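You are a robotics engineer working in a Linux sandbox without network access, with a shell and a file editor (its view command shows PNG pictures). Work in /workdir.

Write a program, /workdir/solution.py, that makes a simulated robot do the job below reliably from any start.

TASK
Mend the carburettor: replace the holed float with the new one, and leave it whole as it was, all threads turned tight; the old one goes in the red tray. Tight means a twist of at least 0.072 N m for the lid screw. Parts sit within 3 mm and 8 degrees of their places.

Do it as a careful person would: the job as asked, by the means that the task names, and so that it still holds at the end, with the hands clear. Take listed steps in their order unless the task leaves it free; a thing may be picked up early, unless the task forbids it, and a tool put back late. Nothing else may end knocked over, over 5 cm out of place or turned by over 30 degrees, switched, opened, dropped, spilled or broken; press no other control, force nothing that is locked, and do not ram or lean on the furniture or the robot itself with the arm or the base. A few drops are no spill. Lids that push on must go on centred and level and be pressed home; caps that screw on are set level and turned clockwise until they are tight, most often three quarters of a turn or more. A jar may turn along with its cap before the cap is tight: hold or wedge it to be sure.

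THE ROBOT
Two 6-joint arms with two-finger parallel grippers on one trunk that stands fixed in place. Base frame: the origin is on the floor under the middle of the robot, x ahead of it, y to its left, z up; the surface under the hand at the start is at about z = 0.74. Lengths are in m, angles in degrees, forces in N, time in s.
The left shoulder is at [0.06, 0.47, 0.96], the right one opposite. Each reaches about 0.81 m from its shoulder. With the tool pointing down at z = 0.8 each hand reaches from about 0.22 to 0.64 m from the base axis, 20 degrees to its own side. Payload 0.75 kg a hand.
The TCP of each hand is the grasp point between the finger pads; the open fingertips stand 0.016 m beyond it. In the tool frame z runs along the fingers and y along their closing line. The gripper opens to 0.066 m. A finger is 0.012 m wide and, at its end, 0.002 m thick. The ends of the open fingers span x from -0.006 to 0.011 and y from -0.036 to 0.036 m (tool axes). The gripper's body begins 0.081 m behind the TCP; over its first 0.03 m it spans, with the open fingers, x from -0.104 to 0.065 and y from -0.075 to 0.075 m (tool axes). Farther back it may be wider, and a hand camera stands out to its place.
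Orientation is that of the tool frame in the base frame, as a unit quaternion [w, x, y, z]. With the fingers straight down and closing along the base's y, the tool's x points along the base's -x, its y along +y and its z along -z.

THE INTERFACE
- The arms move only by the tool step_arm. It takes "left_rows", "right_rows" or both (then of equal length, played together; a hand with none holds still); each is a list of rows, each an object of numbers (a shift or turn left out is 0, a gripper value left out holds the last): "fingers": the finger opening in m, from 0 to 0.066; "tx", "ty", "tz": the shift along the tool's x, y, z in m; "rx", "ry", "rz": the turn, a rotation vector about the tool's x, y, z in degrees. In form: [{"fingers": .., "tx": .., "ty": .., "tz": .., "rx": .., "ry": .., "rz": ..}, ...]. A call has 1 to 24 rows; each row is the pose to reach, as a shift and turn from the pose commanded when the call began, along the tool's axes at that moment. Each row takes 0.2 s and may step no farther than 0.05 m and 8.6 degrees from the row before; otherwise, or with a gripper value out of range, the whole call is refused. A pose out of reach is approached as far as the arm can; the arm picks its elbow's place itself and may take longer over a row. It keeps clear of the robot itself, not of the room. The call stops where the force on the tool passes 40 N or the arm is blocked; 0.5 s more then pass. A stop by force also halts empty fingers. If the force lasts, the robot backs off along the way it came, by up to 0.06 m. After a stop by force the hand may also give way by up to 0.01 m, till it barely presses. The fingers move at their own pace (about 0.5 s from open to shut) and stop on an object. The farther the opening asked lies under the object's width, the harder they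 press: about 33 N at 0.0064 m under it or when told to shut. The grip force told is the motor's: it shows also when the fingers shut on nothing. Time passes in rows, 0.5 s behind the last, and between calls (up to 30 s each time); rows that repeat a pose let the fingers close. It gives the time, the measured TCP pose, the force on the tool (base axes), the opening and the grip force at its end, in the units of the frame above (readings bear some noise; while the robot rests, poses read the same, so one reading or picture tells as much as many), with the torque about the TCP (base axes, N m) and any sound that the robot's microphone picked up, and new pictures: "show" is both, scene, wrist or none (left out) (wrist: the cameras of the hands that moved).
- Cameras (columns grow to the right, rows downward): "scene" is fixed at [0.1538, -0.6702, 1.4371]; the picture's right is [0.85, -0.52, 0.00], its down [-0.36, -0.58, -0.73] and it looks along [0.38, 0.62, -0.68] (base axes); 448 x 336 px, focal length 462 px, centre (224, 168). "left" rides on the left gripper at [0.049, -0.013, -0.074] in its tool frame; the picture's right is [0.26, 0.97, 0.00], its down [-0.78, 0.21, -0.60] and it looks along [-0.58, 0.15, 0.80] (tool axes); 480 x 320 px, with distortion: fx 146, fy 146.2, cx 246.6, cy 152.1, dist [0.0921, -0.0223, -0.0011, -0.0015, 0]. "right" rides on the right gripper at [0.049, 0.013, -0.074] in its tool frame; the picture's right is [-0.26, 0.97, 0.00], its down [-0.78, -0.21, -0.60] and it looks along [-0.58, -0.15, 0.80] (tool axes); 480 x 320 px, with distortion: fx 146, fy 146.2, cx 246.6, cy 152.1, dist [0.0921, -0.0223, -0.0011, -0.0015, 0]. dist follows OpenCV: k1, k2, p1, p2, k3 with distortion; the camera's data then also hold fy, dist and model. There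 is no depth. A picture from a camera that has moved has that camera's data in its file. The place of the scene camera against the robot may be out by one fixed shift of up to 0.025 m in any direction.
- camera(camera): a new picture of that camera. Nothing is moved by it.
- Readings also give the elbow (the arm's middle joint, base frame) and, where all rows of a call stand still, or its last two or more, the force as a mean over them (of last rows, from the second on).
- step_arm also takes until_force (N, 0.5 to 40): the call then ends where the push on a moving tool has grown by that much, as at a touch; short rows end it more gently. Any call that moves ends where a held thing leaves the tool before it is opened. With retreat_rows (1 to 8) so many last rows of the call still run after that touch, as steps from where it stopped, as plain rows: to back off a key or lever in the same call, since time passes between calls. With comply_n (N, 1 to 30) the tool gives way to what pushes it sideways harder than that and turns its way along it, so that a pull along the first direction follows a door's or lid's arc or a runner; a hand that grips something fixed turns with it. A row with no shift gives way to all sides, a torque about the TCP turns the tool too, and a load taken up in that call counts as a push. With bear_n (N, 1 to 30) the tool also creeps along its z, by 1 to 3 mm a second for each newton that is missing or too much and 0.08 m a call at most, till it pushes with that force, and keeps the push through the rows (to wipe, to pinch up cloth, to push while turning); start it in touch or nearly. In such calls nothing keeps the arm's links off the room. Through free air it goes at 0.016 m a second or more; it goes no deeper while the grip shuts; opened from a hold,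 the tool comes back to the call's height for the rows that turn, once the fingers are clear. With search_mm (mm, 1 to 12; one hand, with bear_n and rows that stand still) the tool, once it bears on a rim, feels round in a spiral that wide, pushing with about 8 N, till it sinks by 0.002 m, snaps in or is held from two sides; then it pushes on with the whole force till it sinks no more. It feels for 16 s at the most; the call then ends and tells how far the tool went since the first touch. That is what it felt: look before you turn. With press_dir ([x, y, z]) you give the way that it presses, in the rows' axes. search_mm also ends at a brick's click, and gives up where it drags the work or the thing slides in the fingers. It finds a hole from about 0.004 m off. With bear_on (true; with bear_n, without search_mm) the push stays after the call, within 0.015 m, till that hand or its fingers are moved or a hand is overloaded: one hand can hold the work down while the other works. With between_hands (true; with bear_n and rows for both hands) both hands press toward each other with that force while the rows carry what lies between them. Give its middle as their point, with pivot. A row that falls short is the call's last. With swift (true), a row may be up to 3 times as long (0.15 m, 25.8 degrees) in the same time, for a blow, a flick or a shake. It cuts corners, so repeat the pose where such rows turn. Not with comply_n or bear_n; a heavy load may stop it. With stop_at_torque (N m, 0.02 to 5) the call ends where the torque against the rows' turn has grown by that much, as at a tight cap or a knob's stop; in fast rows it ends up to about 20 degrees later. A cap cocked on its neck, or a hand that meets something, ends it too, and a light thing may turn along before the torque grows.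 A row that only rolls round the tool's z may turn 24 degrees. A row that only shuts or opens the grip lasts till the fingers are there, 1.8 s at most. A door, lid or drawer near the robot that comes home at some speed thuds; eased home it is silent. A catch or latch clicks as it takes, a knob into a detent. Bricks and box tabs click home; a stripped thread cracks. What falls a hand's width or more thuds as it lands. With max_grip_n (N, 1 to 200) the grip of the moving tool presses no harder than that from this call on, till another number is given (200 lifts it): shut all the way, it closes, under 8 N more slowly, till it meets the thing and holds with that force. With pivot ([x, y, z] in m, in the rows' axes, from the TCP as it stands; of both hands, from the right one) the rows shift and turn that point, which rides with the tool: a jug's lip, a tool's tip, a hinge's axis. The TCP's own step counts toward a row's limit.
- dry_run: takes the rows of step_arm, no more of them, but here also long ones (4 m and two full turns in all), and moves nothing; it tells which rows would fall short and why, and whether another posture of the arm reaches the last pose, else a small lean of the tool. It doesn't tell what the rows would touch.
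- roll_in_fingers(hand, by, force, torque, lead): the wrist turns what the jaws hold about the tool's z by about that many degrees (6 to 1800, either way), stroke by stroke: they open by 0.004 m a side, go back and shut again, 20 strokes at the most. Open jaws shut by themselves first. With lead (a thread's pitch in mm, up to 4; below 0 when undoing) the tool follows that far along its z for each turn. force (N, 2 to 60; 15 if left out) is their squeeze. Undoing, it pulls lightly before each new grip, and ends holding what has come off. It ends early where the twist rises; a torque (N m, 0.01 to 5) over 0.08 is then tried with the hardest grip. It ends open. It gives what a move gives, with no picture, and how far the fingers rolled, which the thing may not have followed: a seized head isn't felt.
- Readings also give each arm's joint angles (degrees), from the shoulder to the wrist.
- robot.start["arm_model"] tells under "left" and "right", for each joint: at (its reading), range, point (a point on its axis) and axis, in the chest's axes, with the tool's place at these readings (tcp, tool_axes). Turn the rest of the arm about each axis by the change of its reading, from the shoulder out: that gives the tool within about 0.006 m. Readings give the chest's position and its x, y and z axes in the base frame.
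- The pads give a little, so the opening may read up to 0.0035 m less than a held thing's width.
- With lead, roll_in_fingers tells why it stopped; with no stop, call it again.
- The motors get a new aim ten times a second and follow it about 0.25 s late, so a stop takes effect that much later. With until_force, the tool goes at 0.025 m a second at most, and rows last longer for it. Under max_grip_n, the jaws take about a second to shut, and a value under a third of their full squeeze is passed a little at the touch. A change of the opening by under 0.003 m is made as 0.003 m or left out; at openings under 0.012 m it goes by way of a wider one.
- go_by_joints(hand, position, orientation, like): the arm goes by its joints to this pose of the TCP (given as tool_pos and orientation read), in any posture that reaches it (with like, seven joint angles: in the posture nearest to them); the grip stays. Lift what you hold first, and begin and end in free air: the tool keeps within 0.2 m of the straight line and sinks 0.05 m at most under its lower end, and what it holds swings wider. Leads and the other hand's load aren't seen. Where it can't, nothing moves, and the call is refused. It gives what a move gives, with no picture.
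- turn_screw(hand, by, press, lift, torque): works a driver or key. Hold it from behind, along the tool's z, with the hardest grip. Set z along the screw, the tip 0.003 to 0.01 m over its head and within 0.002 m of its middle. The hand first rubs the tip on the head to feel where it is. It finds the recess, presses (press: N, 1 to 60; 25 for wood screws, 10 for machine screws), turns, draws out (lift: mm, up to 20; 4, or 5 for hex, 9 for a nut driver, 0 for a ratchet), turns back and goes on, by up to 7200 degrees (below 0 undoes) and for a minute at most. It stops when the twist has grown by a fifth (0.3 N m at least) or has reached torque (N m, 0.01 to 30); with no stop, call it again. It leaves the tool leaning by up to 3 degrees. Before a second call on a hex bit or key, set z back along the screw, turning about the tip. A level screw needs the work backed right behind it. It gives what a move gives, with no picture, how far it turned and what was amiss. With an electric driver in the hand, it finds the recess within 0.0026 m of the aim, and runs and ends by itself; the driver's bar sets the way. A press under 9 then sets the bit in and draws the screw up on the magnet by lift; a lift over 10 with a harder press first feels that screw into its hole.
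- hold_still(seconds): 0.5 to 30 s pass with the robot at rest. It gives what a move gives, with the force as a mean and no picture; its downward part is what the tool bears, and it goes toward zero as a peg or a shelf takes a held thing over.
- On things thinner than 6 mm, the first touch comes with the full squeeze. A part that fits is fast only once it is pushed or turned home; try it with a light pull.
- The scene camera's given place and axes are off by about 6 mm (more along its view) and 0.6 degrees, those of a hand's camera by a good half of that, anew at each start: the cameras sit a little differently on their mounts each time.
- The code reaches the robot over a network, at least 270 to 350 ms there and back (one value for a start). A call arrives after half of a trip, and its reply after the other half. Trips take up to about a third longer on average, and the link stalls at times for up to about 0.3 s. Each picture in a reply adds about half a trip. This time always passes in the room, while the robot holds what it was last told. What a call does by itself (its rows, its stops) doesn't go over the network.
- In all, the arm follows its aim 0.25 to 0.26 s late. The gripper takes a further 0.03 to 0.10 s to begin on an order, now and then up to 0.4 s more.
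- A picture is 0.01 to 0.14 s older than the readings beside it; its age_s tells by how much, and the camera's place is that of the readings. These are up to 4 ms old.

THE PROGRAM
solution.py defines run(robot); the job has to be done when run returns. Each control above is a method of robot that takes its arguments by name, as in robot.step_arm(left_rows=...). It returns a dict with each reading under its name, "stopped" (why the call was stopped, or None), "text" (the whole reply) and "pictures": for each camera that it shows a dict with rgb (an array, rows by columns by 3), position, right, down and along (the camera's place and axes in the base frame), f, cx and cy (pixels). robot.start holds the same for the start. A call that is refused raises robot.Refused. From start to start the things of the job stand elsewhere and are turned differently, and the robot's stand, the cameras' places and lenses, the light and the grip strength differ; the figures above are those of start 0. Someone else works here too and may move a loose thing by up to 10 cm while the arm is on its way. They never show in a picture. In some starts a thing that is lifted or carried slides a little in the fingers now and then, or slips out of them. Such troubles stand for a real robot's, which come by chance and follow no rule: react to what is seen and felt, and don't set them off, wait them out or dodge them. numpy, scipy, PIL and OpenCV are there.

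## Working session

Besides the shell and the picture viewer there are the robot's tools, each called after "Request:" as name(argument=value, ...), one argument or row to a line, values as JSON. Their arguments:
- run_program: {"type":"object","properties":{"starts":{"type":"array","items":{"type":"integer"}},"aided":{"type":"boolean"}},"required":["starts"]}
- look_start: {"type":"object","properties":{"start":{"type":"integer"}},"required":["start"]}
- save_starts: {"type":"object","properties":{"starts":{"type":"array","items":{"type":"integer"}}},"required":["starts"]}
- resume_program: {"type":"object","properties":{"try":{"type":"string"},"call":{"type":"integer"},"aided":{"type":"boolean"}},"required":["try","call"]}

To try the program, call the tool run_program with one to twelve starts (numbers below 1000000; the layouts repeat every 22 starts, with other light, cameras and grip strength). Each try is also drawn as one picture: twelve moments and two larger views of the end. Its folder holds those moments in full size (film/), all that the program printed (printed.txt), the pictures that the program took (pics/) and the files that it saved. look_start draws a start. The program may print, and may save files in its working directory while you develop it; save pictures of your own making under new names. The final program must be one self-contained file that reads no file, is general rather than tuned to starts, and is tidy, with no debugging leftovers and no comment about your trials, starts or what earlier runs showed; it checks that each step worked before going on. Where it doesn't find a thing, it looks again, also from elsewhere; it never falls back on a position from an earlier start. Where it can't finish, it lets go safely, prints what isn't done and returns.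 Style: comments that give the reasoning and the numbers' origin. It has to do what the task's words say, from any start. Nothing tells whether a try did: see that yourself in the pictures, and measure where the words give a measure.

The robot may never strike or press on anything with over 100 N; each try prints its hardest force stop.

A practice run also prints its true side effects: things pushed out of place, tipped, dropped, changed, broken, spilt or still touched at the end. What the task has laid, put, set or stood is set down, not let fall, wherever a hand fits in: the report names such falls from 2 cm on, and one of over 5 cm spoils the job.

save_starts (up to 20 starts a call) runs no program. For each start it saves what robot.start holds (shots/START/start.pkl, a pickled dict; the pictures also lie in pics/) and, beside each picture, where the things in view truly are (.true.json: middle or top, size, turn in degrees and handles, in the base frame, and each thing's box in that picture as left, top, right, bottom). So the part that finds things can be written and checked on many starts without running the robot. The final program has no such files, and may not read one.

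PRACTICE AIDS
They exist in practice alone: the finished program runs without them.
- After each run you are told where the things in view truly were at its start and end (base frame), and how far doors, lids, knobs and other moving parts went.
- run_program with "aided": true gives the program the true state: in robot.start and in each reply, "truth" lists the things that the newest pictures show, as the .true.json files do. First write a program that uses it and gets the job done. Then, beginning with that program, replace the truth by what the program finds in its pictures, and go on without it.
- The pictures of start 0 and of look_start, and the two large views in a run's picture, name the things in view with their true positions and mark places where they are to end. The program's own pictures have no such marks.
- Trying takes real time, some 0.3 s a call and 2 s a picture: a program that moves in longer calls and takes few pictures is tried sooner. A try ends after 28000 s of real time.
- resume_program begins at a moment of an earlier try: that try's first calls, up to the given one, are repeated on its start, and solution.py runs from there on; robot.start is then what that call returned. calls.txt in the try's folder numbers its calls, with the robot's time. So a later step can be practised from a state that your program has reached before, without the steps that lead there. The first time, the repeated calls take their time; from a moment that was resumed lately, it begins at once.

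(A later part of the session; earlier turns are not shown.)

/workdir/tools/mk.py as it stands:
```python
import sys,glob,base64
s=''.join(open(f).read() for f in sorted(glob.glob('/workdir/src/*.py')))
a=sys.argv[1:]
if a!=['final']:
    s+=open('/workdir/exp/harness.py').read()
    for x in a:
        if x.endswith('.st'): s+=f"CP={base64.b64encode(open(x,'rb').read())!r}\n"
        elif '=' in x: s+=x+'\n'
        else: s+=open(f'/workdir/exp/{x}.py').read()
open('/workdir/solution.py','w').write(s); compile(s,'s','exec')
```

```bash
cd /workdir && ls && wc -l src/* exp/harness.py tools/mk.py && cat src/a_geometry.py src/b_vision.py
```

```text
exp
pics
runs
shots
solution.py
src
src_old
start0
tools
view
   66 src/a_geometry.py
  294 src/b_vision.py
  140 src/c_models.py
  293 src/d_arm.py
  230 src/e_things.py
  506 src/f_job.py
  115 exp/harness.py
   10 tools/mk.py
 1654 total
import copy
import itertools

import cv2
import numpy as np
from scipy.spatial import ConvexHull
from scipy.spatial.transform import Rotation

MM = 0.001


# ------------------------------------------------------------------ geometry

def pose(rot=np.eye(3), at=(0.0, 0.0, 0.0)):
    T = np.eye(4)
    T[:3, :3], T[:3, 3] = rot, at
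    return T


def shift(x=0.0, y=0.0, z=0.0):
    return pose(at=(x, y, z))


def turn(axis, degrees):
    """Rotation about "x", "y", "z" or a given direction, as a pose."""
    axis = np.eye(3)["xyz".index(axis)] if isinstance(axis, str) else unit(axis)
    return pose(Rotation.from_rotvec(axis * np.radians(degrees)).as_matrix())


def small_move(six):
    """Pose from a rotation vector (radians) and a shift."""
    return pose(Rotation.from_rotvec(six[:3]).as_matrix(), six[3:])


def as_six(T):
    return np.r_[Rotation.from_matrix(T[:3, :3]).as_rotvec(), T[:3, 3]]


def inverse(T):
    return pose(T[:3, :3].T, -T[:3, :3].T @ T[:3, 3])


def apply(T, points):
    return np.asarray(points, float) @ T[:3, :3].T + T[:3, 3]


def unit(v):
    v = np.asarray(v, float)
    return v / np.maximum(np.linalg.norm(v, axis=-1, keepdims=True), 1e-12)


def angle_of(T):
    return float(np.degrees(np.linalg.norm(as_six(T)[:3])))


def tilt_of(T):
    """Angle between the z axis of a pose and that of its frame, in degrees."""
    return float(np.degrees(np.arccos(np.clip(T[2, 2], -1, 1))))


def yaw_of(T):
    return float(np.degrees(np.arctan2(T[1, 0] - T[0, 1], T[0, 0] + T[1, 1])))


def wrap(degrees, period=360.0):
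    return (degrees + period / 2) % period - period / 2


# ------------------------------------------------------------------ pictures

# Typical colours as (log red/green, log blue/green). Only differences between
# them are used, so brightness and a camera's colour cast drop out.
CHROMA = {
    "bench": (-0.17, -0.12), "blue": (-0.25, 0.30), "grey": (0.0, 0.03),
    "brass": (0.20, -0.85), "red": (1.00, -0.10), "wood": (0.17, -0.22),
}


def chroma(rgb):
    logs = np.log(rgb + 10.0)  # the offset keeps the grain of dark pixels small
    return np.stack([logs[..., 0] - logs[..., 1], logs[..., 2] - logs[..., 1]], -1)


class Picture:
    """One picture with its lens, and the camera's place by the readings."""

    def __init__(self, data):
        self.rgb = np.asarray(data["rgb"], np.float32)
        self.focal = np.array([data["f"], data.get("fy", data["f"])], float)
        self.centre = np.array([data["cx"], data["cy"]], float)
        self.dist = np.array(data.get("dist", np.zeros(5)), float)
        self.size = np.array(self.rgb.shape[1::-1])
        u, _, vt = np.linalg.svd(np.stack([data["right"], data["down"], data["along"]], 1))
        self.read = pose(u @ vt, data["position"])

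    def project(self, points):
        """Pixels of points given in the camera's frame."""
        depth = np.maximum(points[..., 2], 1e-4)
        x, y = points[..., 0] / depth, points[..., 1] / depth
        k1, k2, p1, p2, k3 = self.dist
        r2 = np.minimum(x * x + y * y, 4.0)  # the lens formula folds back beyond
        gain = 1 + r2 * (k1 + r2 * (k2 + r2 * k3))
        bent = [x * gain + 2 * p1 * x * y + p2 * (r2 + 2 * x * x),
                y * gain + 2 * p2 * x * y + p1 * (r2 + 2 * y * y)]
        return np.stack(bent, -1) * self.focal + self.centre

    def rays(self, pixels):
        """Directions (with z = 1) of pixels in the camera's frame."""
        pixels = np.asarray(pixels, float)
        rays = np.concatenate([(pixels - self.centre) / self.focal, np.ones(pixels.shape[:-1] + (1,))], -1)
        for _ in range(8):
            rays[..., :2] += 0.9 * (pixels - self.project(rays)) / self.focal
        return rays

    def shows(self, pixels, margin=3):
        return np.all((pixels > margin) & (pixels < self.size - 1 - margin), -1)

    def sample(self, pixels, image=None):
        """Values at a two-dimensional array of pixels."""
        pixels = pixels.astype(np.float32)
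        image = self.rgb if image is None else image
        return cv2.remap(image, pixels[..., 0], pixels[..., 1], cv2.INTER_LINEAR,
                         borderMode=cv2.BORDER_REPLICATE)

    def profiles(self, pixels, normals, offsets):
        """Colours across an edge, averaged over three pixels along it."""
        line = pixels[:, None] + normals[:, None] * offsets[None, :, None]
        along = (normals[:, ::-1] * (1, -1))[:, None]
        return sum(self.sample(line + k * along) for k in (-1, 0, 1)) / 3


class Solid:
    """A convex piece of a thing, in the thing's frame.

    Its colour is a key of CHROMA, or None where it only hides what is behind.
    """

    def __init__(self, points, colour=None, outline=True):
        self.points = np.asarray(points, float) * MM
        self.colour = colour
        self.outline = outline and colour is not None
        self.planes = np.unique(ConvexHull(self.points).equations.round(7), axis=0)

    def depth(self, origin, rays):
        """How far along each ray the solid begins; infinite where it is missed."""
        slope = rays @ self.planes[:, :3].T
        room = -(self.planes[:, :3] @ origin + self.planes[:, 3])
        reach = room / np.where(np.abs(slope) < 1e-12, 1e-12, slope)
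        enter = np.where(slope < 0, reach, 0.0).max(1)
        leave = np.where(slope >= 0, reach, np.inf).min(1)
        return np.where(enter < leave, enter, np.inf)


def ring(radius, z, x=0.0, y=0.0, sides=32, phase=0.0):
    a = np.radians(phase) + np.arange(sides) * 2 * np.pi / sides
    return np.c_[x + radius * np.cos(a), y + radius * np.sin(a), np.full(sides, float(z))]


def drum(radius, low, high, x=0.0, y=0.0, sides=32, phase=0.0):
    return np.vstack([ring(radius, z, x, y, sides, phase) for z in (low, high)])


def box(xs, ys, zs):
    return np.array([(x, y, z) for x in xs for y in ys for z in zs], float)


def first_hits(rays, solids):
    """Index of the solid that each ray meets first, or -1. Solids: (solid, pose in camera)."""
    depths = [solid.depth(inverse(T)[:3, 3], rays @ T[:3, :3]) for solid, T in solids]
    return np.where(np.isfinite(np.min(depths, 0)), np.argmin(depths, 0), -1), np.min(depths, 0)


def silhouette(picture, solid, T, spacing):
    """Samples on the outline of a solid at pose T: corner pairs, shares between them, normals."""
    points = apply(T, solid.points)
    if points[:, 2].min() < 0.005:
        return np.zeros((0, 2), int), np.zeros(0), np.zeros((0, 2))
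    flat = points[:, :2] / points[:, 2:]
    hull = ConvexHull(flat).vertices
    pairs = np.c_[hull, np.roll(hull, -1)]
    lengths = np.linalg.norm(flat[pairs[:, 1]] - flat[pairs[:, 0]], axis=1) * picture.focal[0]
    ends = np.cumsum(lengths)
    at = np.linspace(0, ends[-1], int(np.clip(ends[-1] / spacing, 12, 400)), endpoint=False) + 1e-6
    side = np.searchsorted(ends, at)
    pairs, share = pairs[side], 1 - (ends[side] - at) / lengths[side]
    a, b = points[pairs[:, 0]], points[pairs[:, 1]]
    spot = a + (b - a) * share[:, None]
    along = unit(picture.project(spot + 1e-5 * unit(b - a)) - picture.project(spot))
    return pairs, share, along[:, ::-1] * (1, -1)


def on_solid(solid, pairs, share):
    a, b = solid.points[pairs[:, 0]], solid.points[pairs[:, 1]]
    return a + (b - a) * share[:, None]


def peak_offsets(curves, index, step):
    """Where between the samples the peak at each index lies, by a parabola."""
    rows = np.arange(len(index))
    a, b, c = curves[rows, index - 1], curves[rows, index], curves[rows, index + 1]
    return step * np.clip(0.5 * (a - c) / np.minimum(a - 2 * b + c, -1e-9), -1, 1)


def find_edges(picture, pixels, normals, contrast, reach):
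    """Offsets along the normals to where the colour changes by about `contrast`.

    Chroma picks the right edge, since shadows and highlights hardly show in it.
    Blur biases chroma toward the darker side, so the exact place is then taken
    from the plain colours, which blur mixes evenly.
    """
    offsets = np.arange(-reach - 4, reach + 4.01, 0.5)
    colours = picture.profiles(pixels, normals, offsets)
    size = np.linalg.norm(contrast, axis=1)
    inner = (chroma(colours) * (contrast / size[:, None] ** 2)[:, None]).sum(2)
    inner = cv2.blur(inner, (3, 1))
    drop = np.zeros_like(inner)
    drop[:, 3:-3] = inner[:, :-6] - inner[:, 6:]
    liking = np.where(np.abs(offsets) <= reach, 1 - 0.4 * (offsets / reach) ** 2, 0)
    index = np.argmax(np.maximum(drop, 0) * liking + 1e-9 * liking, 1)
    rows = np.arange(len(index))
    found = drop[rows, index] > 0.22
    step = unit(colours[rows, index - 4] - colours[rows, index + 4])
    mixed = (colours * step[:, None]).sum(2)
    fall = np.zeros_like(mixed)
    fall[:, 2:-2] = mixed[:, :-4] - mixed[:, 4:]
    near = np.abs(offsets[None] - offsets[index][:, None]) <= 1.01
    index = np.argmax(np.where(near, fall, -np.inf), 1)
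    return offsets[index] + peak_offsets(fall, index, 0.5), found


def outline_points(picture, solids, count, reach, spacing=3.0):
    """Match the outlines of the first `count` solids with edges in the picture.

    Only stretches count that are in sight and stand against another colour.
    Returns, for each such sample, its solid, corner pair and share, the pixel
    of the matching edge, the normal there, and whether an edge was found.
    """
    parts = []
    for k, (solid, T) in enumerate(solids[:count]):
        if solid.outline:
            pairs, share, normals = silhouette(picture, solid, T, spacing)
            parts.append((np.full(len(share), k), pairs, share, normals, apply(T, on_solid(solid, pairs, share))))
    owner, pairs, share, normals, points = (np.concatenate(column) for column in zip(*parts))
    pixels = picture.project(points)
    colours = np.array([CHROMA.get(solid.colour, (np.nan, np.nan)) for solid, _ in solids] + [CHROMA["bench"]])
    good = picture.shows(pixels, 5)
    if good.any():
        inside, _ = first_hits(picture.rays(pixels - 0.7 * normals), solids)
        deeper, _ = first_hits(picture.rays(pixels - 2.0 * normals), solids)
        outside, behind = first_hits(picture.rays(pixels + 0.7 * normals), solids)
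        farther, _ = first_hits(picture.rays(pixels + 2.5 * normals), solids)
        contrast = colours[owner] - colours[outside]
        good &= (inside == owner) & (behind > points[:, 2] - 0.002) & (np.linalg.norm(contrast, axis=1) > 0.1)
        good &= np.all(colours[deeper] == colours[owner], 1) & np.all(colours[farther] == colours[outside], 1)
    owner, pairs, share, normals, pixels = (a[good] for a in (owner, pairs, share, normals, pixels))
    if not good.any():
        return owner, pairs, share, pixels, normals, np.zeros(0, bool)
    offsets, found = find_edges(picture, pixels, normals, contrast[good], reach)
    return owner, pairs, share, pixels + normals * offsets[:, None], normals, found


class Fit:
    """Outcome of laying a model on a picture."""

    def __init__(self, values, information, pull, matched, seen):
        self.values = values            # the fitted unknowns
        self.information = information  # what the edges alone tell of them ...
        self.pull = pull                # ... as normal equations about `values`
        self.matched = matched          # outline samples with an edge within a pixel
        self.seen = seen                # outline samples in sight
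        self.share = matched / max(seen, 1)


def robust_steps(misses, values, prior, scale, steps=4):
    """Gauss-Newton steps on pixel misses, with Cauchy weights against wrong matches."""
    for _ in range(steps):
        miss = misses(values)
        slopes = np.array([(misses(values + 1e-6 * e) - miss) / 1e-6 for e in np.eye(len(values))]).T
        # Neighbouring samples err alike, so about four of them count as one.
        weighted = slopes.T / (4 * (scale ** 2 + miss ** 2))
        information, pull = weighted @ slopes, -weighted @ miss
        step = np.linalg.solve(information + prior, pull - prior @ values)
        values = values + step
    return values, information, pull - information @ step


def fit_model(picture, solids, place, spread, others=(), reaches=(4, 3, 2), spacing=3.0):
    """Fit the unknowns of place(unknowns), the pose of `solids` in the camera's frame.

    The unknowns are expected about zero with covariance (or deviations) `spread`.
    `others` are solids with known poses that hide the model or stand behind it.
    """
    spread = np.asarray(spread, float)
    prior = np.linalg.inv(spread if spread.ndim == 2 else np.diag(spread ** 2))
    values = np.zeros(len(prior))
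    for reach in reaches:
        scene = [(solid, place(values)) for solid in solids] + list(others)
        owner, pairs, share, edges, normals, found = outline_points(picture, scene, len(solids), reach, spacing)
        if found.sum() < 5:
            return Fit(values, np.zeros_like(prior), np.zeros_like(values), 0, len(found))
        points = np.zeros((len(owner), 3))
        for k in set(owner):
            points[owner == k] = on_solid(solids[k], pairs[owner == k], share[owner == k])

        def misses(v):
            return ((picture.project(apply(place(v), points)) - edges) * normals).sum(1)[found]

        values, information, pull = robust_steps(misses, values, prior, max(0.4, reach / 5))
    return Fit(values, information, pull, int((np.abs(misses(values)) < 1).sum()), len(found))


def colour_names(picture, camera):
    """For each pixel, the key of CHROMA that it comes nearest to.

    The colour cast is taken from the bench, which fills most of the view under the camera.
    """
    shades = chroma(cv2.GaussianBlur(picture.rgb, (0, 0), 0.7))
    steps = np.arange(-0.25, 0.25, 0.01)
    ground = np.stack(np.meshgrid(steps, steps, [0.0]), -1).reshape(-1, 3) + np.r_[camera[:2, 3], 0]
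    pixels = picture.project(apply(inverse(camera), ground))
    samples = picture.sample(pixels[None], shades)[0][picture.shows(pixels)]
    samples = samples[samples.sum(1) < -0.08]  # greenish ones only
    bench = np.array(CHROMA["bench"])
    for radius in (0.2, 0.12, 0.07, 0.07):
        near = np.linalg.norm(samples - bench, axis=1) < radius
        if near.any():
            bench = np.median(samples[near], 0)
    palette = np.array(list(CHROMA.values())) - CHROMA["bench"] + bench
    return np.array(list(CHROMA))[np.argmin(np.linalg.norm(shades[:, :, None] - palette, axis=3), 2)]


def patches(picture, camera, mask, height, gap=1):
    """Lay each patch of a mask on a level plane: gives its pose (x along it), length and width.

    Patches less than `gap` pixels apart count as one.
    """
    mask = cv2.morphologyEx(mask.astype(np.uint8), cv2.MORPH_OPEN, np.ones((3, 3), np.uint8))
    count, index = cv2.connectedComponents(cv2.dilate(mask, np.ones((gap, gap), np.uint8)))
    for k in range(1, count):
        rays = picture.rays(np.argwhere((index == k) & (mask > 0))[:, ::-1]) @ camera[:3, :3].T
        if len(rays) >= 15 and unit(rays)[:, 2].max() < -0.15:
            points = camera[:3, 3] + rays * (height - camera[2, 3]) / rays[:, 2:]
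            (x, y), (length, width), yaw = cv2.minAreaRect(points[:, :2].astype(np.float32))
            if width > length:
                length, width, yaw = width, length, yaw + 90
            yield shift(x, y) @ turn("z", yaw), length, width


def colour_share(picture, names, solids, count):
    """How much of what should be in sight of the first `count` solids has their colour."""
    points = np.vstack([apply(T, s.points.mean(0) + share * (s.points - s.points.mean(0)))
                        for s, T in solids[:count] for share in (0.4, 0.8)])
    pixels = picture.project(points)
    pixels = pixels[picture.shows(pixels) & (points[:, 2] > 0)]
    if len(pixels) == 0:
        return 0.0
    owner, _ = first_hits(picture.rays(pixels), solids)
    own = (owner >= 0) & (owner < count)
    columns, rows = pixels[own].round().astype(int).T
    return np.sum(names[rows, columns] == [solids[k][0].colour for k in owner[own]]) / max(own.sum(), 1)
```

```bash
cd /workdir && cat src/c_models.py src/d_arm.py
```

```text
# -------------------------------------------------------------------- models
# Sizes in mm, measured by fitting these shapes to close pictures from many sides.
# The work frame has its origin on the bench under the middle of the float
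# chamber, x toward the brass cap, y along the lid's two screws and z up.

RIM = 64.0         # top of the chamber's flange, where the lid lies
LID_TOP = 5.0      # above the rim: the face under the screw heads
BOSS_TOP = 25.0    # above the rim: the boss that the lid is lifted by
SCREW_Y = 31.0     # the screws stand this far to either side
SPIGOT = 4.0       # how far the lid reaches into the chamber


def diamond(radius, ear, low, high):
    return np.vstack([drum(radius, low, high)] + [drum(ear, low, high, 0, y, 16) for y in (-SCREW_Y, SCREW_Y)])


def pipe(*stations):
    """Part of the air passage, along y, from (radius, y) stations."""
    return np.vstack([ring(r, y, 52, 46, 16)[:, [0, 2, 1]] for r, y in stations])


BODY = [
    Solid(box((-36, 81), (-51.9, 61.2), (0, 4.7)), "blue"),
    *[Solid(drum(5.9, 4.7, 8.8, x, y, 12), "grey") for x in (-25.5, 15.6) for y in (-41.5, 51)],
    Solid(box((32.8, 71.8), (42.5, 51.4), (4.7, 64)), "blue"),
    Solid(drum(15, 4.7, 26), "blue", outline=False),
    Solid(drum(23.2, 25.4, 53), "grey"),
    Solid(diamond(23.5, 6.7, 53, RIM), "grey"),
    Solid(drum(14.8, 80.1, 86.8, 52.1, -0.3), "brass"),
    Solid(drum(2.8, 86, 99, 52, 0, 8), "brass", outline=False),
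    Solid(drum(12.5, 45, 81, 52, 0, 16), "grey", outline=False),
    Solid(pipe((15.5, 42), (15.5, -25))),
    Solid(pipe((15.5, -22), (21, -44))),
    Solid(box((15, 45), (-9, 9), (30, 52))),
]

# The lid's frame lies in its under face.
LID = [
    Solid(diamond(23.5, 7, 0, LID_TOP), "grey"),
    Solid(drum(11.5, LID_TOP, BOSS_TOP), "grey"),
    Solid(drum(3.5, BOSS_TOP, 36, sides=16), "brass", outline=False),
]
SEAT = shift(z=RIM * MM)


# A screw's frame lies in the under face of its head.
SHANK = 10.0
SCREW = [Solid(np.vstack([drum(4.1, 0, 2.8, sides=24), ring(3, 4.9, sides=24)]), "brass"),
         Solid(drum(2.2, -SHANK, 0, sides=16), "brass")]

# The frames of these lie in their under faces.
FLOAT = [Solid(np.vstack([ring(15.5, 0), drum(17, 1.5, 24.5), ring(15.5, 26)]), "brass"),
         Solid(drum(5.2, 26, 47), "brass")]
DULL_FLOAT = [Solid(s.points / MM) for s in FLOAT]
CHAMBER_FLOOR = 30.0
TRAY = [Solid(np.vstack([box((-55, 55), (-41, 41), (0, 22)), box((-51, 51), (-45, 45), (0, 22))]), "red")]
TRAY_FLOOR = 4.0
BLOCK_TOP = 12.0
BLOCK = [Solid(np.vstack([box((-35, 35), (-13.5, 13.5), (0, BLOCK_TOP)),
                          box((-32.5, 32.5), (-16, 16), (0, BLOCK_TOP))]), "wood")]
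BLOCK_HOLE = 18.0  # its two holes lie this far from its middle
BLOCK_LIFT = 2.7   # a screw's head stands this far over it


def moved(solids, T):
    return [Solid(apply(T, s.points) / MM, s.colour, s.outline) for s in solids]


# A finger in the tool's frame, with its pad in the plane y = 0.
TIP = 16 * MM  # the fingertips stand this far beyond the TCP
FINGER_EDGES = MM * np.array([
    [(9.1, 3.2, 13.1), (14.1, 13.0, -11.0)],    # along its back
    [(6.5, 0.2, 16.0), (0.9, 0.1, 15.8)],       # across its tip
    [(-1.9, 0.2, 13.8), (-16.0, 4.1, -26.0)],   # along its pad, far from the camera
])
FINGER_HULLS = [
    np.vstack([box((-2, 9.5), (-1, 3), (17,)), box((-16, 17), (2, 18), (-20,))]),
    np.vstack([box((-16, 17), (2, 18), (-20,)), box((-24, 26), (5, 45), (-42,)), box((25,), (4, 45), (-25,))]),
    box((-30, 26), (4, 45), (-42, -80)),
]
FINGERS = {side: [Solid(hull * (1, side, 1)) for hull in FINGER_HULLS] for side in (-1, 1)}


def finger_outline(picture, mount, opening):
    """Points along the fingers' straight edges (tool frame), with their outward normals in the picture."""
    points, normals = [], []
    to_camera = inverse(mount)
    for side in (-1, 1):
        for (a, b), count, outward in zip(FINGER_EDGES, (14, 4, 20), (-side, side, side)):
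            line = (np.linspace(a, b, count) + (0, opening / 2, 0)) * (1, side, 1)
            along = unit(np.gradient(picture.project(apply(to_camera, line)), axis=0))
            points.append(line)
            normals.append(along[:, ::-1] * (-1, 1) * outward)
    return np.vstack(points), np.vstack(normals)


def fit_mount(nominal, shots):
    """Find the camera's true place on the hand from (picture, opening) shots of the fingers.

    The fingers are darker than nearly everything behind them. Returns the mount
    and the share of their outline that was matched.
    """
    def mount_of(values):
        return shift(*values[3:]) @ nominal @ small_move(np.r_[values[:3], 0, 0, 0])

    # A mount is off by up to about 10 mm, too far to match edges at once: try a grid first.
    steps = np.arange(-12, 12.1, 1.5) * MM
    grid = np.stack(np.meshgrid(steps, steps, steps), -1).reshape(-1, 3)
    score = -(grid ** 2).sum(1) / (12 * MM) ** 2
    for picture, opening in shots:
        points, normals = finger_outline(picture, nominal, opening)
        pixels = picture.project(apply(inverse(nominal), points[None] - grid[:, None]))
        light = cv2.GaussianBlur(np.log(picture.rgb.mean(2) + 15), (0, 0), 1.0)
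        rise = picture.sample(pixels + 2 * normals, light) - picture.sample(pixels - 2 * normals, light)
        score += np.clip(rise, -0.1, 0.4).sum(1)
    values = np.r_[0, 0, 0, grid[np.argmax(score)]]

    prior = np.diag(1 / np.array([np.radians(0.3)] * 3 + [4 * MM] * 3) ** 2)
    for reach in (4, 3, 2, 2):
        matches = []
        for picture, opening in shots:
            points, normals = finger_outline(picture, mount_of(values), opening)
            pixels = picture.project(apply(inverse(mount_of(values)), points))
            offsets = np.arange(-reach - 1.5, reach + 1.51, 0.5)
            light = picture.profiles(pixels, normals, offsets).mean(2)
            rise = light[:, 4:] - light[:, :-4]
            index = np.argmax(rise[:, 1:-1], 1) + 1
            edges = pixels + normals * (offsets[index + 2] + peak_offsets(rise, index, 0.5))[:, None]
            found = picture.shows(pixels) & (rise.max(1) > 6)
            matches.append((picture, points[found], edges[found], normals[found]))

        def misses(v):
            to_camera = inverse(mount_of(v))
            return np.concatenate([((picture.project(apply(to_camera, points)) - edges) * normals).sum(1)
                                   for picture, points, edges, normals in matches])

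        values, _, _ = robust_steps(misses, values, prior, reach / 8)
    return mount_of(values), (np.abs(misses(values)) < 0.7).sum() / (len(shots) * len(points))


# ----------------------------------------------------------------------- arms

DOWN = pose(np.diag([-1.0, 1.0, -1.0]))  # fingers down, closing along y, camera on the robot's side
OPEN = 0.066
BENCH_HEIGHT = 0.74
CRUISE = 0.165  # height of the TCP at which a held float clears the carburettor (0.1 m) by 15 mm
UPRIGHT_REACH = 0.58  # from the shoulder, with the fingers straight down


class Failure(Exception):
    """A step of the job that could not be done."""


class Mishap(Failure):
    """Something that a fresh look and another attempt may put right."""


def hand_pose(point, yaw, lean=0.0, pad=(0.0, 0.0, 0.0)):
    """The tool with its `pad` at a point, and its fingers leaning toward `yaw` about their closing line."""
    return shift(*point) @ turn("z", yaw) @ turn("y", -lean) @ DOWN @ shift(*-np.asarray(pad))


class Arm:
    """One arm: its kinematics, what its readings are off by, and its joints' friction.

    All poses given to it and by it are true poses of the tool in the work frame.
    """

    JOINTS = [0, 1, 3, 4, 5, 6]  # the third of the seven listed joints is fixed
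    # A joint stays put until its aim leads it by this many degrees (seen in 1 mm steps to and fro).
    DEAD_BAND = np.array([0.33, 0.68, 0.52, 0.10, 0.12, 0.05])
    # What the readings are off by: six joint offsets (degrees), a shift, and a
    # small turn and shift of the tool that holds only nearby.
    NEARBY = np.array([np.radians(0.2)] * 3 + [0.5 * MM] * 3)
    DOUBT = np.r_[1.0, 1.0, 1.0, 2.5, 2.5, 2.5, 25 * MM, 25 * MM, 12 * MM, NEARBY]

    def __init__(self, robot, hand):
        self.robot, self.hand = robot, hand
        model = robot.start["arm_model"][hand]
        chest = pose(np.array(robot.start["chest axes"], float).T, robot.start["chest position"])
        self.axes = unit(np.array(model["axis"])[self.JOINTS] @ chest[:3, :3].T)
        self.pivots = apply(chest, np.array(model["point"])[self.JOINTS])
        self.zero = np.array(model["at"])[self.JOINTS]
        self.limits = np.array(model["range"])[self.JOINTS]
        u, _, vt = np.linalg.svd(np.array(model["tool_axes"]).T)
        self.rest = chest @ pose(u @ vt, model["tcp"])
        self.origin = np.array([0.0, 0.0, BENCH_HEIGHT])  # of the work frame, in the base frame
        self.error = np.zeros(15)
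        self.doubt = np.diag(self.DOUBT ** 2)
        self.lead = np.zeros(6)  # of each joint's aim over the joint
        self.side = 1 if hand == "left" else -1
        self.held = None
        self.read = None
        self.take(robot.start)
        self.mount = inverse(self.read) @ Picture(robot.start["pictures"][hand]).read

    # -- kinematics

    def forward(self, joints):
        """Tool pose in the base frame, and its turn and shift (tool axes) per degree of each joint."""
        turns = Rotation.from_rotvec(self.axes * np.radians(joints - self.zero)[:, None]).as_matrix()
        T, axes, pivots = np.eye(4), [], []
        for rot, axis, pivot in zip(turns, self.axes, self.pivots):
            axes.append(T[:3, :3] @ axis)
            pivots.append(apply(T, pivot))
            T = T @ pose(rot, pivot - rot @ pivot)
        T = T @ self.rest
        slopes = np.c_[axes @ T[:3, :3], np.cross(axes, T[:3, 3] - pivots) @ T[:3, :3]]
        return T, np.radians(slopes.T)

    def solve(self, T, joints):
        """Joints for a tool pose in the base frame, from a guess; None if there are none."""
        weight = np.array([0.2] * 3 + [1.0] * 3)
        for _ in range(40):
            here, slopes = self.forward(joints)
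            miss, slopes = as_six(inverse(here) @ T) * weight, slopes * weight[:, None]
            if np.linalg.norm(miss) < 2e-5:
                return joints
            step = np.linalg.solve(slopes.T @ slopes + 1e-9 * np.eye(6), slopes.T @ miss)
            joints = joints + step * min(1.0, 20 / np.abs(step).max())
            joints[2] = max(joints[2], self.limits[2, 0])  # the elbow stays bent upward
        return None

    def offset(self, points):
        """Level way from the shoulder to points in the work frame."""
        return np.asarray(points)[..., :2] + (self.origin - self.error[6:9] - self.pivots[0])[:2]

    def distance(self, points):
        return np.linalg.norm(self.offset(points), axis=-1)

    def bearing(self, point):
        x, y = self.offset(point)
        return float(np.degrees(np.arctan2(y, x)))

    def posture(self, target):
        """Joints for a target, or None unless they are well within their ranges."""
        goal = shift(*(self.origin - self.error[6:9])) @ target
        waist = self.bearing(target[:3, 3])
        roll = wrap(waist - yaw_of(target @ DOWN))
        sense = np.sign(self.axes[0, 2])  # the left arm counts these two joints the other way round
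        joints = self.solve(goal, np.array([sense * waist, 40, 60, 0, 80, sense * roll]))
        if joints is None:
            return None
        joints = joints - self.error[:6]
        # A nearly straight elbow can hardly be steered, and the robot stops it at about 12 degrees.
        low, high = self.limits[:, 0] + (3, 3, 16, 3, 3, 4), self.limits[:, 1] - (3, 3, 3, 3, 3, 4)
        return joints if np.all((joints > low) & (joints < high)) else None

    def within_reach(self, target, pad=(0.0, 0.0, 0.0)):
        """The target, leant outward about the tool's point `pad` just as far as the arm needs."""
        point = apply(target, pad)
        about = shift(*point) @ turn("z", self.bearing(point))
        for lean in np.r_[0:10, 10:46:3]:
            leant = about @ turn("y", -lean) @ inverse(about) @ target
            if self.posture(leant) is not None:
                return leant
        raise Mishap(f"the {self.hand} hand cannot reach that far")

    def view_of(self, point, height, swing=0.0):
        """A pose from which the camera sees a point on the bench clear of the fingers."""
        back = max(self.distance(point) - 0.5, 0.0)
        # The camera is 0.05 m nearer and 0.07 m higher than the TCP; it sees best 15 degrees off the tool's axis.
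        lean = np.clip(np.degrees(np.arctan2(back + 0.05, height + 0.07)) - 15, 0, 35)
        above = shift(point[0], point[1], height) @ turn("z", self.bearing(point))
        return self.within_reach(above @ shift(x=-back) @ turn("y", -lean) @ turn("z", swing) @ DOWN)

    # -- readings

    def take(self, reply):
        before = self.read
        w, x, y, z = reply[self.hand + "_orientation"]
        self.read = pose(Rotation.from_quat([x, y, z, w]).as_matrix(), reply[self.hand + "_tool_pos"])
        self.joints = np.array(reply[self.hand + "_joint angles"], float)[self.JOINTS]
        self.opening = reply[self.hand + "_gripper_width"]
        self.grip = reply[self.hand + "_grasp_force"]
        if before is not None:
            # The part of the error that holds only nearby fades over some 6 cm or 60 degrees.
            way = inverse(before) @ self.read
            kept = np.exp(-np.linalg.norm(way[:3, 3]) / 0.06 - angle_of(way) / 60 - 0.05)
            fade = np.r_[np.ones(9), np.full(6, kept)]
            self.error = self.error * fade
            self.doubt = self.doubt * np.outer(fade, fade) + np.diag((1 - fade ** 2) * self.DOUBT ** 2)

    def tool(self, error=None):
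        """Where the tool truly is."""
        error = self.error if error is None else error
        bend = self.forward(self.joints + error[:6])[0] @ inverse(self.forward(self.joints)[0])
        return shift(*(error[6:9] - self.origin)) @ bend @ self.read @ small_move(error[9:])

    def camera(self):
        return self.tool() @ self.mount

    def fingers(self):
        """The fingers as solids in the camera's frame."""
        return [(solid, inverse(self.mount) @ shift(y=side * self.opening / 2))
                for side, solids in FINGERS.items() for solid in solids]

    def look(self):
        data = self.robot.camera(camera=self.hand)["pictures"][self.hand]
        return Picture(data)

    def locate(self, picture, solids, others=(), reaches=(4, 3, 2)):
        """Learn the tool's true pose from a picture of solids that stand in the work frame."""
        tool = self.tool()
        slopes = np.array([as_six(inverse(tool) @ self.tool(self.error + 1e-6 * e)) / 1e-6
                           for e in np.eye(15)]).T
        fit = fit_model(picture, solids, lambda v: inverse(tool @ small_move(v) @ self.mount),
                        slopes @ self.doubt @ slopes.T, self.fingers() + list(others), reaches)
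        fit.used = fit.matched >= 25 and fit.share >= 0.6
        if fit.used:
            self.doubt = np.linalg.inv(np.linalg.inv(self.doubt) + slopes.T @ fit.information @ slopes)
            self.error = self.error + self.doubt @ slopes.T @ (fit.pull + fit.information @ fit.values)
        return fit

    # -- moves

    def play(self, rows, **options):
        reply = self.robot.step_arm(**{self.hand + "_rows": rows}, **options)
        self.take(reply)
        if self.held and self.opening < self.held.width / 2:
            thing, self.held = self.held, None
            raise Mishap(f"the {thing.name} slipped out of the fingers")
        return reply

    def set_fingers(self, opening):
        self.play([{"fingers": float(opening)}] * 2)

    def drive(self, path, leads, fingers=None, slack=0.0, **options):
        """Play joint changes `path`, with each joint's aim led by `leads`.

        `slack` is how many degrees a contact may hold a joint back beyond its friction.
        """
        joints, before = self.joints, self.read
        aim = inverse(self.forward(joints + self.lead)[0])
        rows = []
        for change, lead in zip(path, leads):
            six = as_six(aim @ self.forward(joints + change + lead)[0])
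            row = dict(zip(("rx", "ry", "rz", "tx", "ty", "tz"), map(float, np.r_[np.degrees(six[:3]), six[3:]])))
            if fingers is not None:
                row["fingers"] = float(fingers)
            rows.append(row)
        reply = self.play(rows, **options)
        if reply["stopped"]:
            self.lead = np.array(leads[-1], float)
        else:
            gone = self.solve(self.forward(joints)[0] @ inverse(before) @ self.read, self.joints)
            gone = (self.joints if gone is None else gone) - joints
            self.lead = np.clip(path[-1] + leads[-1] - gone, -self.DEAD_BAND - slack, self.DEAD_BAND + slack)
        return reply

    def move(self, target, fingers=None, pace=0.025, **options):
        """Go straight to a pose, `pace` metres a row at most, with the joints' friction taken up."""
        here = self.tool()
        way = as_six(inverse(here) @ target)
        length = max(np.linalg.norm(way[3:]) / pace, np.degrees(np.linalg.norm(way[:3])) / 6.5)
        if length > 18:
            reply = self.move(here @ small_move(way / 2), fingers, pace, **options)
            return reply if reply["stopped"] else self.move(target, fingers, pace, **options)
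        # The last rows are short, or the arm would slide on past its aim.
        steps = np.r_[np.ones(int(np.ceil(length))), 0.5, 0.2]
        first = self.joints + self.error[:6]
        start, joints = self.forward(first)[0], [first]
        for share in np.cumsum(steps) / steps.sum():
            joints.append(self.solve(start @ small_move(way * share), joints[-1]))
            if joints[-1] is None:
                raise Mishap(f"the {self.hand} hand cannot reach that far")
        path = np.array(joints) - first
        pushes = np.diff(path, axis=0) / (steps / steps.sum())[:, None]
        leads = self.DEAD_BAND * np.clip(pushes / 0.05, -1, 1)
        return self.drive(path, np.vstack([leads[:1], leads]), fingers, **options)

    def travel(self, target, fingers=None):
        """Go to a pose over the top of everything on the bench."""
        stops = [self.within_reach(shift(z=CRUISE - T[2, 3]) @ T)
                 for T in (self.tool(), target) if T[2, 3] < CRUISE - 0.01]
        for stop in stops + [target]:
            if self.move(stop, fingers)["stopped"]:
                raise Mishap(f"the {self.hand} arm met something on its way")

    def miss(self, target):
        """Turn and shift from the tool to a target, in the tool's axes."""
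        return as_six(inverse(self.tool()) @ target)

    def settle(self, target, aside=0.9 * MM, along=0.35 * MM, degrees=1.0, tries=10):
        """Creep up on a nearby pose, to within `aside` across the fingers and `along` them.

        The wrist has little friction, so it does the finest part. Even so a joint
        slips by up to 0.3 degrees at a time, and several tries may be needed.
        """
        weight = 1 / np.array([np.radians(degrees)] * 3 + [aside, aside, along])
        for _ in range(tries):
            miss = self.miss(target) * weight
            if max(np.linalg.norm(miss[:3]), np.linalg.norm(miss[3:5]), abs(miss[5])) < 1:
                return True
            slopes = self.forward(self.joints)[1] * weight[:, None]
            options = []
            for heavy in np.ndindex(2, 2, 2):
                used = slopes * np.r_[heavy, 1, 1, 1]
                change = np.linalg.solve(used.T @ used + 0.01 * np.eye(6), used.T @ miss)
                options.append((np.sum((miss - used @ change) ** 2) + 0.2 * sum(heavy), change))
            change = 0.8 * min(options, key=lambda option: option[0])[1]
            lead = self.DEAD_BAND * np.clip(change / 0.04, -1, 1)
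            self.drive([change * 0.3, change], [lead] * 2)
        return False

    def swivel(self, point, spot, degrees, fingers, pace=20.0, **options):
        """Set the fingers, then turn about the upright through the tool's `point`, which ends over `spot`.

        The wrist alone does it, leaning by a degree or so, so that the other joints stay put.
        """
        first = self.joints + self.error[:6]
        here = self.tool()
        base = here @ inverse(self.forward(first)[0])

        def state(change):
            T = base @ self.forward(first + change)[0]
            return np.r_[apply(T, point)[:2] / MM, yaw_of(T @ inverse(here))]

        start, end = state(np.zeros(6)), np.r_[np.asarray(spot)[:2] / MM, degrees]
        path = [np.zeros(6)]
        for goal in np.linspace(start, end, int(np.ceil(abs(degrees) / pace)) + 1)[1:]:
            change = path[-1].copy()
            for _ in range(3):
                now = state(change)
                slopes = np.array([(state(change + 0.01 * e) - now) / 0.01 for e in np.eye(6)[3:]]).T
                change[3:] += np.linalg.solve(slopes, goal - now)
            path.append(change)
        leads = [np.r_[self.lead[:3], self.DEAD_BAND[3:] * np.clip(step[3:] / 0.05, -1, 1)]
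                 for step in np.diff(path, axis=0)]
        return self.drive(path + path[-1:], [self.lead] + leads + leads[-1:], fingers, slack=1.0,
                          swift=pace > 8, **options)
```

```bash
cd /workdir && cat src/e_things.py
```

```text
# --------------------------------------------------------------------- things

class Thing:
    """A loose thing: its shape, how it is gripped, and where it is."""

    def __init__(self, name, solids, grip_height=0.0, pad=(0, 0, 0), width=0.0, opening=0.0, foot=0.0):
        self.name, self.solids = name, solids
        self.grip_height = grip_height * MM  # this point of its axis goes to ...
        self.pad = np.array(pad) * MM        # ... this point between the fingertips
        self.width, self.opening = width * MM, opening * MM
        self.foot = foot * MM                # how far it reaches below its frame
        points = np.vstack([solid.points for solid in solids])
        self.size = np.ptp(points, axis=0)
        self.radius = np.linalg.norm(points[:, :2], axis=1).max()
        self.pose = None   # where it stands, if that is known
        self.hold = None   # its pose in the tool, while a hand has it
        self.yaw = 0.0     # as last seen, to tell its two alike ends apart
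        self.seated = False  # in its place on the carburettor

    def grip_point(self, T):
        return apply(T, (0, 0, self.grip_height))


class Screw(Thing):
    PITCH = 0.7 * MM   # an M4 thread
    TRAVEL = 3.8 * MM  # how far the head rises until the thread lets go

    def __init__(self, side):
        # The fingertips, which are centred at x = 3 mm, come down to 1.7 mm above the head's under face.
        super().__init__("left screw" if side > 0 else "right screw", SCREW, 3.7, (3, 0, 14), 7.7, 14)
        self.side = side
        self.lift = 0.0    # of its head over the lid
        self.arm = None    # the one that turns it
        self.parked = False  # in the block


class Bench:
    """What is known of the bench and the things on it, and how the hand cameras find it out."""

    CELL = 5 * MM
    # Points to look at, round the carburettor, when searching.
    VIEWS = MM * np.array([(0, 0), (20, 130), (30, -150), (-130, 0), (110, 120), (110, -90),
                           (-120, 160), (-100, -200), (40, 240), (60, -260)])

    def __init__(self):
        self.lid = Thing("lid", LID, 17, (2, 0, 11), 22.5, 40, SPIGOT)
        self.old_float = Thing("holed float", DULL_FLOAT, 40, (2, 0, 9), 10.2, 25)
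        self.new_float = Thing("new float", FLOAT, 40, (2, 0, 9), 10.2, 30)
        self.block = Thing("screw block", BLOCK, 7.5, (3, 0, 14), 31.5, 60)
        self.tray = Thing("red tray", TRAY)
        self.screws = [Screw(-1), Screw(1)]
        self.things = [self.lid, self.old_float, self.new_float, self.block, self.tray, *self.screws]
        self.lid.pose, self.old_float.pose = SEAT, shift(z=CHAMBER_FLOOR * MM)
        for thing in (self.lid, self.old_float, *self.screws):
            thing.seated = True
        xs, ys = np.arange(-0.3, 0.2, self.CELL), np.arange(-0.35, 0.35, self.CELL)
        self.cells = np.stack(np.meshgrid(xs, ys, [0.0], indexing="ij"), -1)[:, :, 0]
        self.bare = np.zeros(self.cells.shape[:2], bool)

    # -- where things are

    def lid_hole(self, screw):
        return self.lid.pose @ shift(y=screw.side * SCREW_Y * MM, z=LID_TOP * MM)

    def block_hole(self, screw):
        return self.block.pose @ shift(x=screw.side * BLOCK_HOLE * MM, z=BLOCK_TOP * MM)

    def place_of(self, arm, thing):
        if thing is arm.held:
            return arm.tool() @ thing.hold
        if thing in self.screws and thing.seated:
            return self.lid_hole(thing) @ shift(z=thing.lift)
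        if thing in self.screws and thing.parked and self.block.pose is not None:
            return self.block_hole(thing) @ shift(z=BLOCK_LIFT * MM)
        return thing.pose

    def solids(self, arm, *without):
        """The known things in the frame of an arm's camera."""
        to_camera = inverse(arm.camera())
        places = [(thing, self.place_of(arm, thing)) for thing in self.things if thing not in without]
        return [(solid, to_camera @ T) for thing, T in places if T is not None for solid in thing.solids]

    def surroundings(self, arm, *without):
        """All that may hide something or stand behind it."""
        to_camera = inverse(arm.camera())
        return self.solids(arm, *without) + arm.fingers() + [(solid, to_camera) for solid in BODY]

    # -- looking

    def locate(self, arm, picture, reaches):
        """Learn the arm's true pose from the carburettor, which is bolted down."""
        if self.lid.seated:
            return arm.locate(picture, BODY + moved(LID, self.lid.pose), self.solids(arm, self.lid), reaches)
        return arm.locate(picture, BODY, self.solids(arm), reaches)

    def look(self, arm):
        picture = arm.look()
        picture.located = any(self.locate(arm, picture, reaches).used for reaches in ((4, 3, 2), (9, 6, 4, 3, 2)))
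        picture.names = colour_names(picture, arm.camera())
        if arm.tool()[2, 3] > 0.13:
            self.map_bare(arm, picture)
        return picture

    def find_carburettor(self, arm):
        """Put the work frame on the blue patch that has the carburettor's outline.

        The engine's base and the leaflet's drawings are blue too, but fail the outline.
        """
        picture, camera = arm.look(), arm.camera()
        names = colour_names(picture, camera)
        best, most = None, 40
        for plate, length, width in patches(picture, camera, names == "blue", 0.005, gap=9):
            if 0.07 < length < 0.2 and width > 0.04:
                trial = copy.copy(arm)
                trial.origin = arm.origin + (plate[:3, 3] - BODY[0].points.mean(0)) * (1, 1, 0)
                fit = self.locate(trial, picture, (12, 8, 5, 3, 2))
                if fit.used and fit.matched > most:
                    best, most = trial, fit.matched
        if best:
            arm.origin, arm.error, arm.doubt = best.origin, best.error, best.doubt
        return best is not None

    def fit_thing(self, arm, picture, thing, guess, spread, reaches):
        """The pose of a thing near a guess and how much outline bears it out; None if it isn't there."""
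        riders = [screw for screw in self.screws if screw.parked] if thing is self.block else []
        others, to_camera = self.surroundings(arm, thing, *riders), inverse(arm.camera())
        fit = fit_model(picture, thing.solids, lambda v: to_camera @ guess @ small_move(v), spread, others, reaches)
        T = guess @ small_move(fit.values)
        scene = [(solid, to_camera @ T) for solid in thing.solids] + others
        if fit.matched >= 12 and fit.share >= 0.6 and colour_share(picture, picture.names, scene,
                                                                    len(thing.solids)) >= 0.55:
            return T, fit.matched
        return None

    def spot(self, arm, picture, thing):
        """Find a thing that stands on the bench: where it was last, or else anywhere in the picture."""
        def standing(T, yaw):
            return shift(T[0, 3], T[1, 3], thing.foot) @ turn("z", yaw)

        # The arm's idea of the bench's height is good to 2 mm, of its level to a third of a degree.
        spread = [0.005, 0.005, 0.15, 8 * MM, 8 * MM, 2 * MM]
        found = []
        if thing.pose is not None:
            found.append(self.fit_thing(arm, picture, thing, standing(thing.pose, thing.yaw), spread, (6, 4, 3, 2)))
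        if not any(found):
            long_way = 90 * (thing.size[1] > thing.size[0] + MM)
            mask = picture.names == thing.solids[0].colour
            for patch, length, width in patches(picture, arm.camera(), mask, thing.size[2] / 2):
                sizes = np.array([length, width]) / np.sort(thing.size[:2])[::-1]
                if 0.6 < sizes.min() and sizes.max() < 2.2 and np.linalg.norm(patch[:2, 3]) < 0.36:
                    yaw = thing.yaw + wrap(yaw_of(patch) - long_way - thing.yaw, 180)
                    found.append(self.fit_thing(arm, picture, thing, standing(patch, yaw), spread, (8, 5, 3, 2)))
        if any(found):
            thing.pose = max(filter(None, found), key=lambda result: result[1])[0]
            thing.yaw = yaw_of(thing.pose)
        return any(found)

    def find(self, arm, thing):
        """Look round the bench for a thing, beginning where it was last."""
        last = [] if thing.pose is None else [thing.pose[:2, 3]]
        for point in last + list(self.VIEWS):
            arm.travel(arm.view_of(point, 0.2), fingers=None if arm.held else 0.02)
            if self.spot(arm, self.look(arm), thing):
                return
        thing.pose = None
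        raise Failure(f"the {thing.name} is nowhere to be seen")

    def fit_hold(self, arm, picture):
        """Measure how the held thing sits in the fingers. The pads leave it free to slide and to tip between them."""
        thing = arm.held
        about = shift(*thing.pad)
        small = thing in self.screws  # only its part between the fingertips shows, so these must not mask it
        others = [] if small else self.surroundings(arm, thing)
        # Tipping and sliding along the line of sight look much alike, so it counts
        # as upright as it was picked up unless that leaves the outline unexplained.
        for tipping, reaches in ((0.015, (3, 2, 2)), (0.3, (8, 5, 3, 2, 2))):
            def hold(v):
                return about @ small_move(v) @ inverse(about) @ thing.hold
            fit = fit_model(picture, thing.solids, lambda v: inverse(arm.mount) @ hold(v),
                            [0.003, tipping, 0.03, 2 * MM, 0.3 * MM, 1.2 * MM], others, reaches, 1.0 if small else 2.0)
            if fit.matched >= 15 and fit.share >= 0.6:
                thing.hold = hold(fit.values)
                return True
        return False

    def head_lift(self, arm, picture, screw, hole):
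        """How far a screw's head stands over the mouth of a hole; None if there is no head."""
        others, to_camera = self.surroundings(arm, screw), inverse(arm.camera())
        fit = fit_model(picture, SCREW[:1], lambda v: to_camera @ hole @ shift(v[0], v[1], 2 * MM + v[2]),
                        [0.3 * MM, 0.3 * MM, 4 * MM], others, (4, 3, 2, 2), 1.0)
        return 2 * MM + fit.values[2] if fit.matched >= 10 and fit.share >= 0.55 else None

    # -- free room

    def map_bare(self, arm, picture):
        """Note which cells of the bench show nothing but bench."""
        points = apply(inverse(arm.camera()), self.cells.reshape(-1, 3))
        pixels = picture.project(points)
        seen = np.flatnonzero(picture.shows(pixels) & (points[:, 2] > 0.1) & (np.linalg.norm(points, axis=1) < 0.45))
        owner, _ = first_hits(points[seen], self.surroundings(arm))
        seen = seen[owner < 0]
        # The screwdriver's shaft mirrors the bench's colour, but shows as a thin line.
        light = picture.rgb.mean(2).astype(np.uint8)
        line = np.abs(np.log((cv2.GaussianBlur(light, (3, 3), 0) + 10.0) / (cv2.medianBlur(light, 15) + 10.0))) > 0.2
        plain = cv2.erode(((picture.names == "bench") & ~line).astype(np.uint8), np.ones((3, 3), np.uint8))
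        columns, rows = pixels[seen].round().astype(int).T
        self.bare.flat[seen] = plain[rows, columns]

    def room(self, moving):
        """For each cell, the distance to the nearest thing other than `moving`, or to what hasn't been seen."""
        room = cv2.distanceTransform(np.pad(self.bare, 1).astype(np.uint8), cv2.DIST_L2, 5)[1:-1, 1:-1] * self.CELL
        for thing in self.things:
            if thing is not moving and thing.pose is not None:
                beyond = np.abs(apply(inverse(thing.pose), self.cells)[..., :2]) - thing.size[:2] / 2
                room = np.minimum(room, np.linalg.norm(np.maximum(beyond, 0), axis=-1))
        return room

    def free_spot(self, thing, arms):
        """A free place for a thing, as easy as may be for the given arms to reach."""
        room, needed = self.room(thing), max(thing.radius, 0.025) + 0.01
        # The hand needs more room beside the carburettor, which is taller than the fingers are long.
        near = np.linalg.norm(self.cells - BODY[0].points.mean(0), axis=-1)
        cost = 0.3 * near + 3 * np.maximum(0.14 - near, 0) - np.minimum(room, needed + 0.025)
        cost += sum(3 * np.maximum(arm.distance(self.cells) - UPRIGHT_REACH + 0.02, 0) for arm in arms)
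        cost[(room < needed) | (self.cells[..., 0] > 0.04)] = np.inf  # the leaflet stands behind
        if np.isinf(cost.min()):
            return None
        return shift(*self.cells.reshape(-1, 3)[np.argmin(cost)]) @ shift(z=thing.foot)
```

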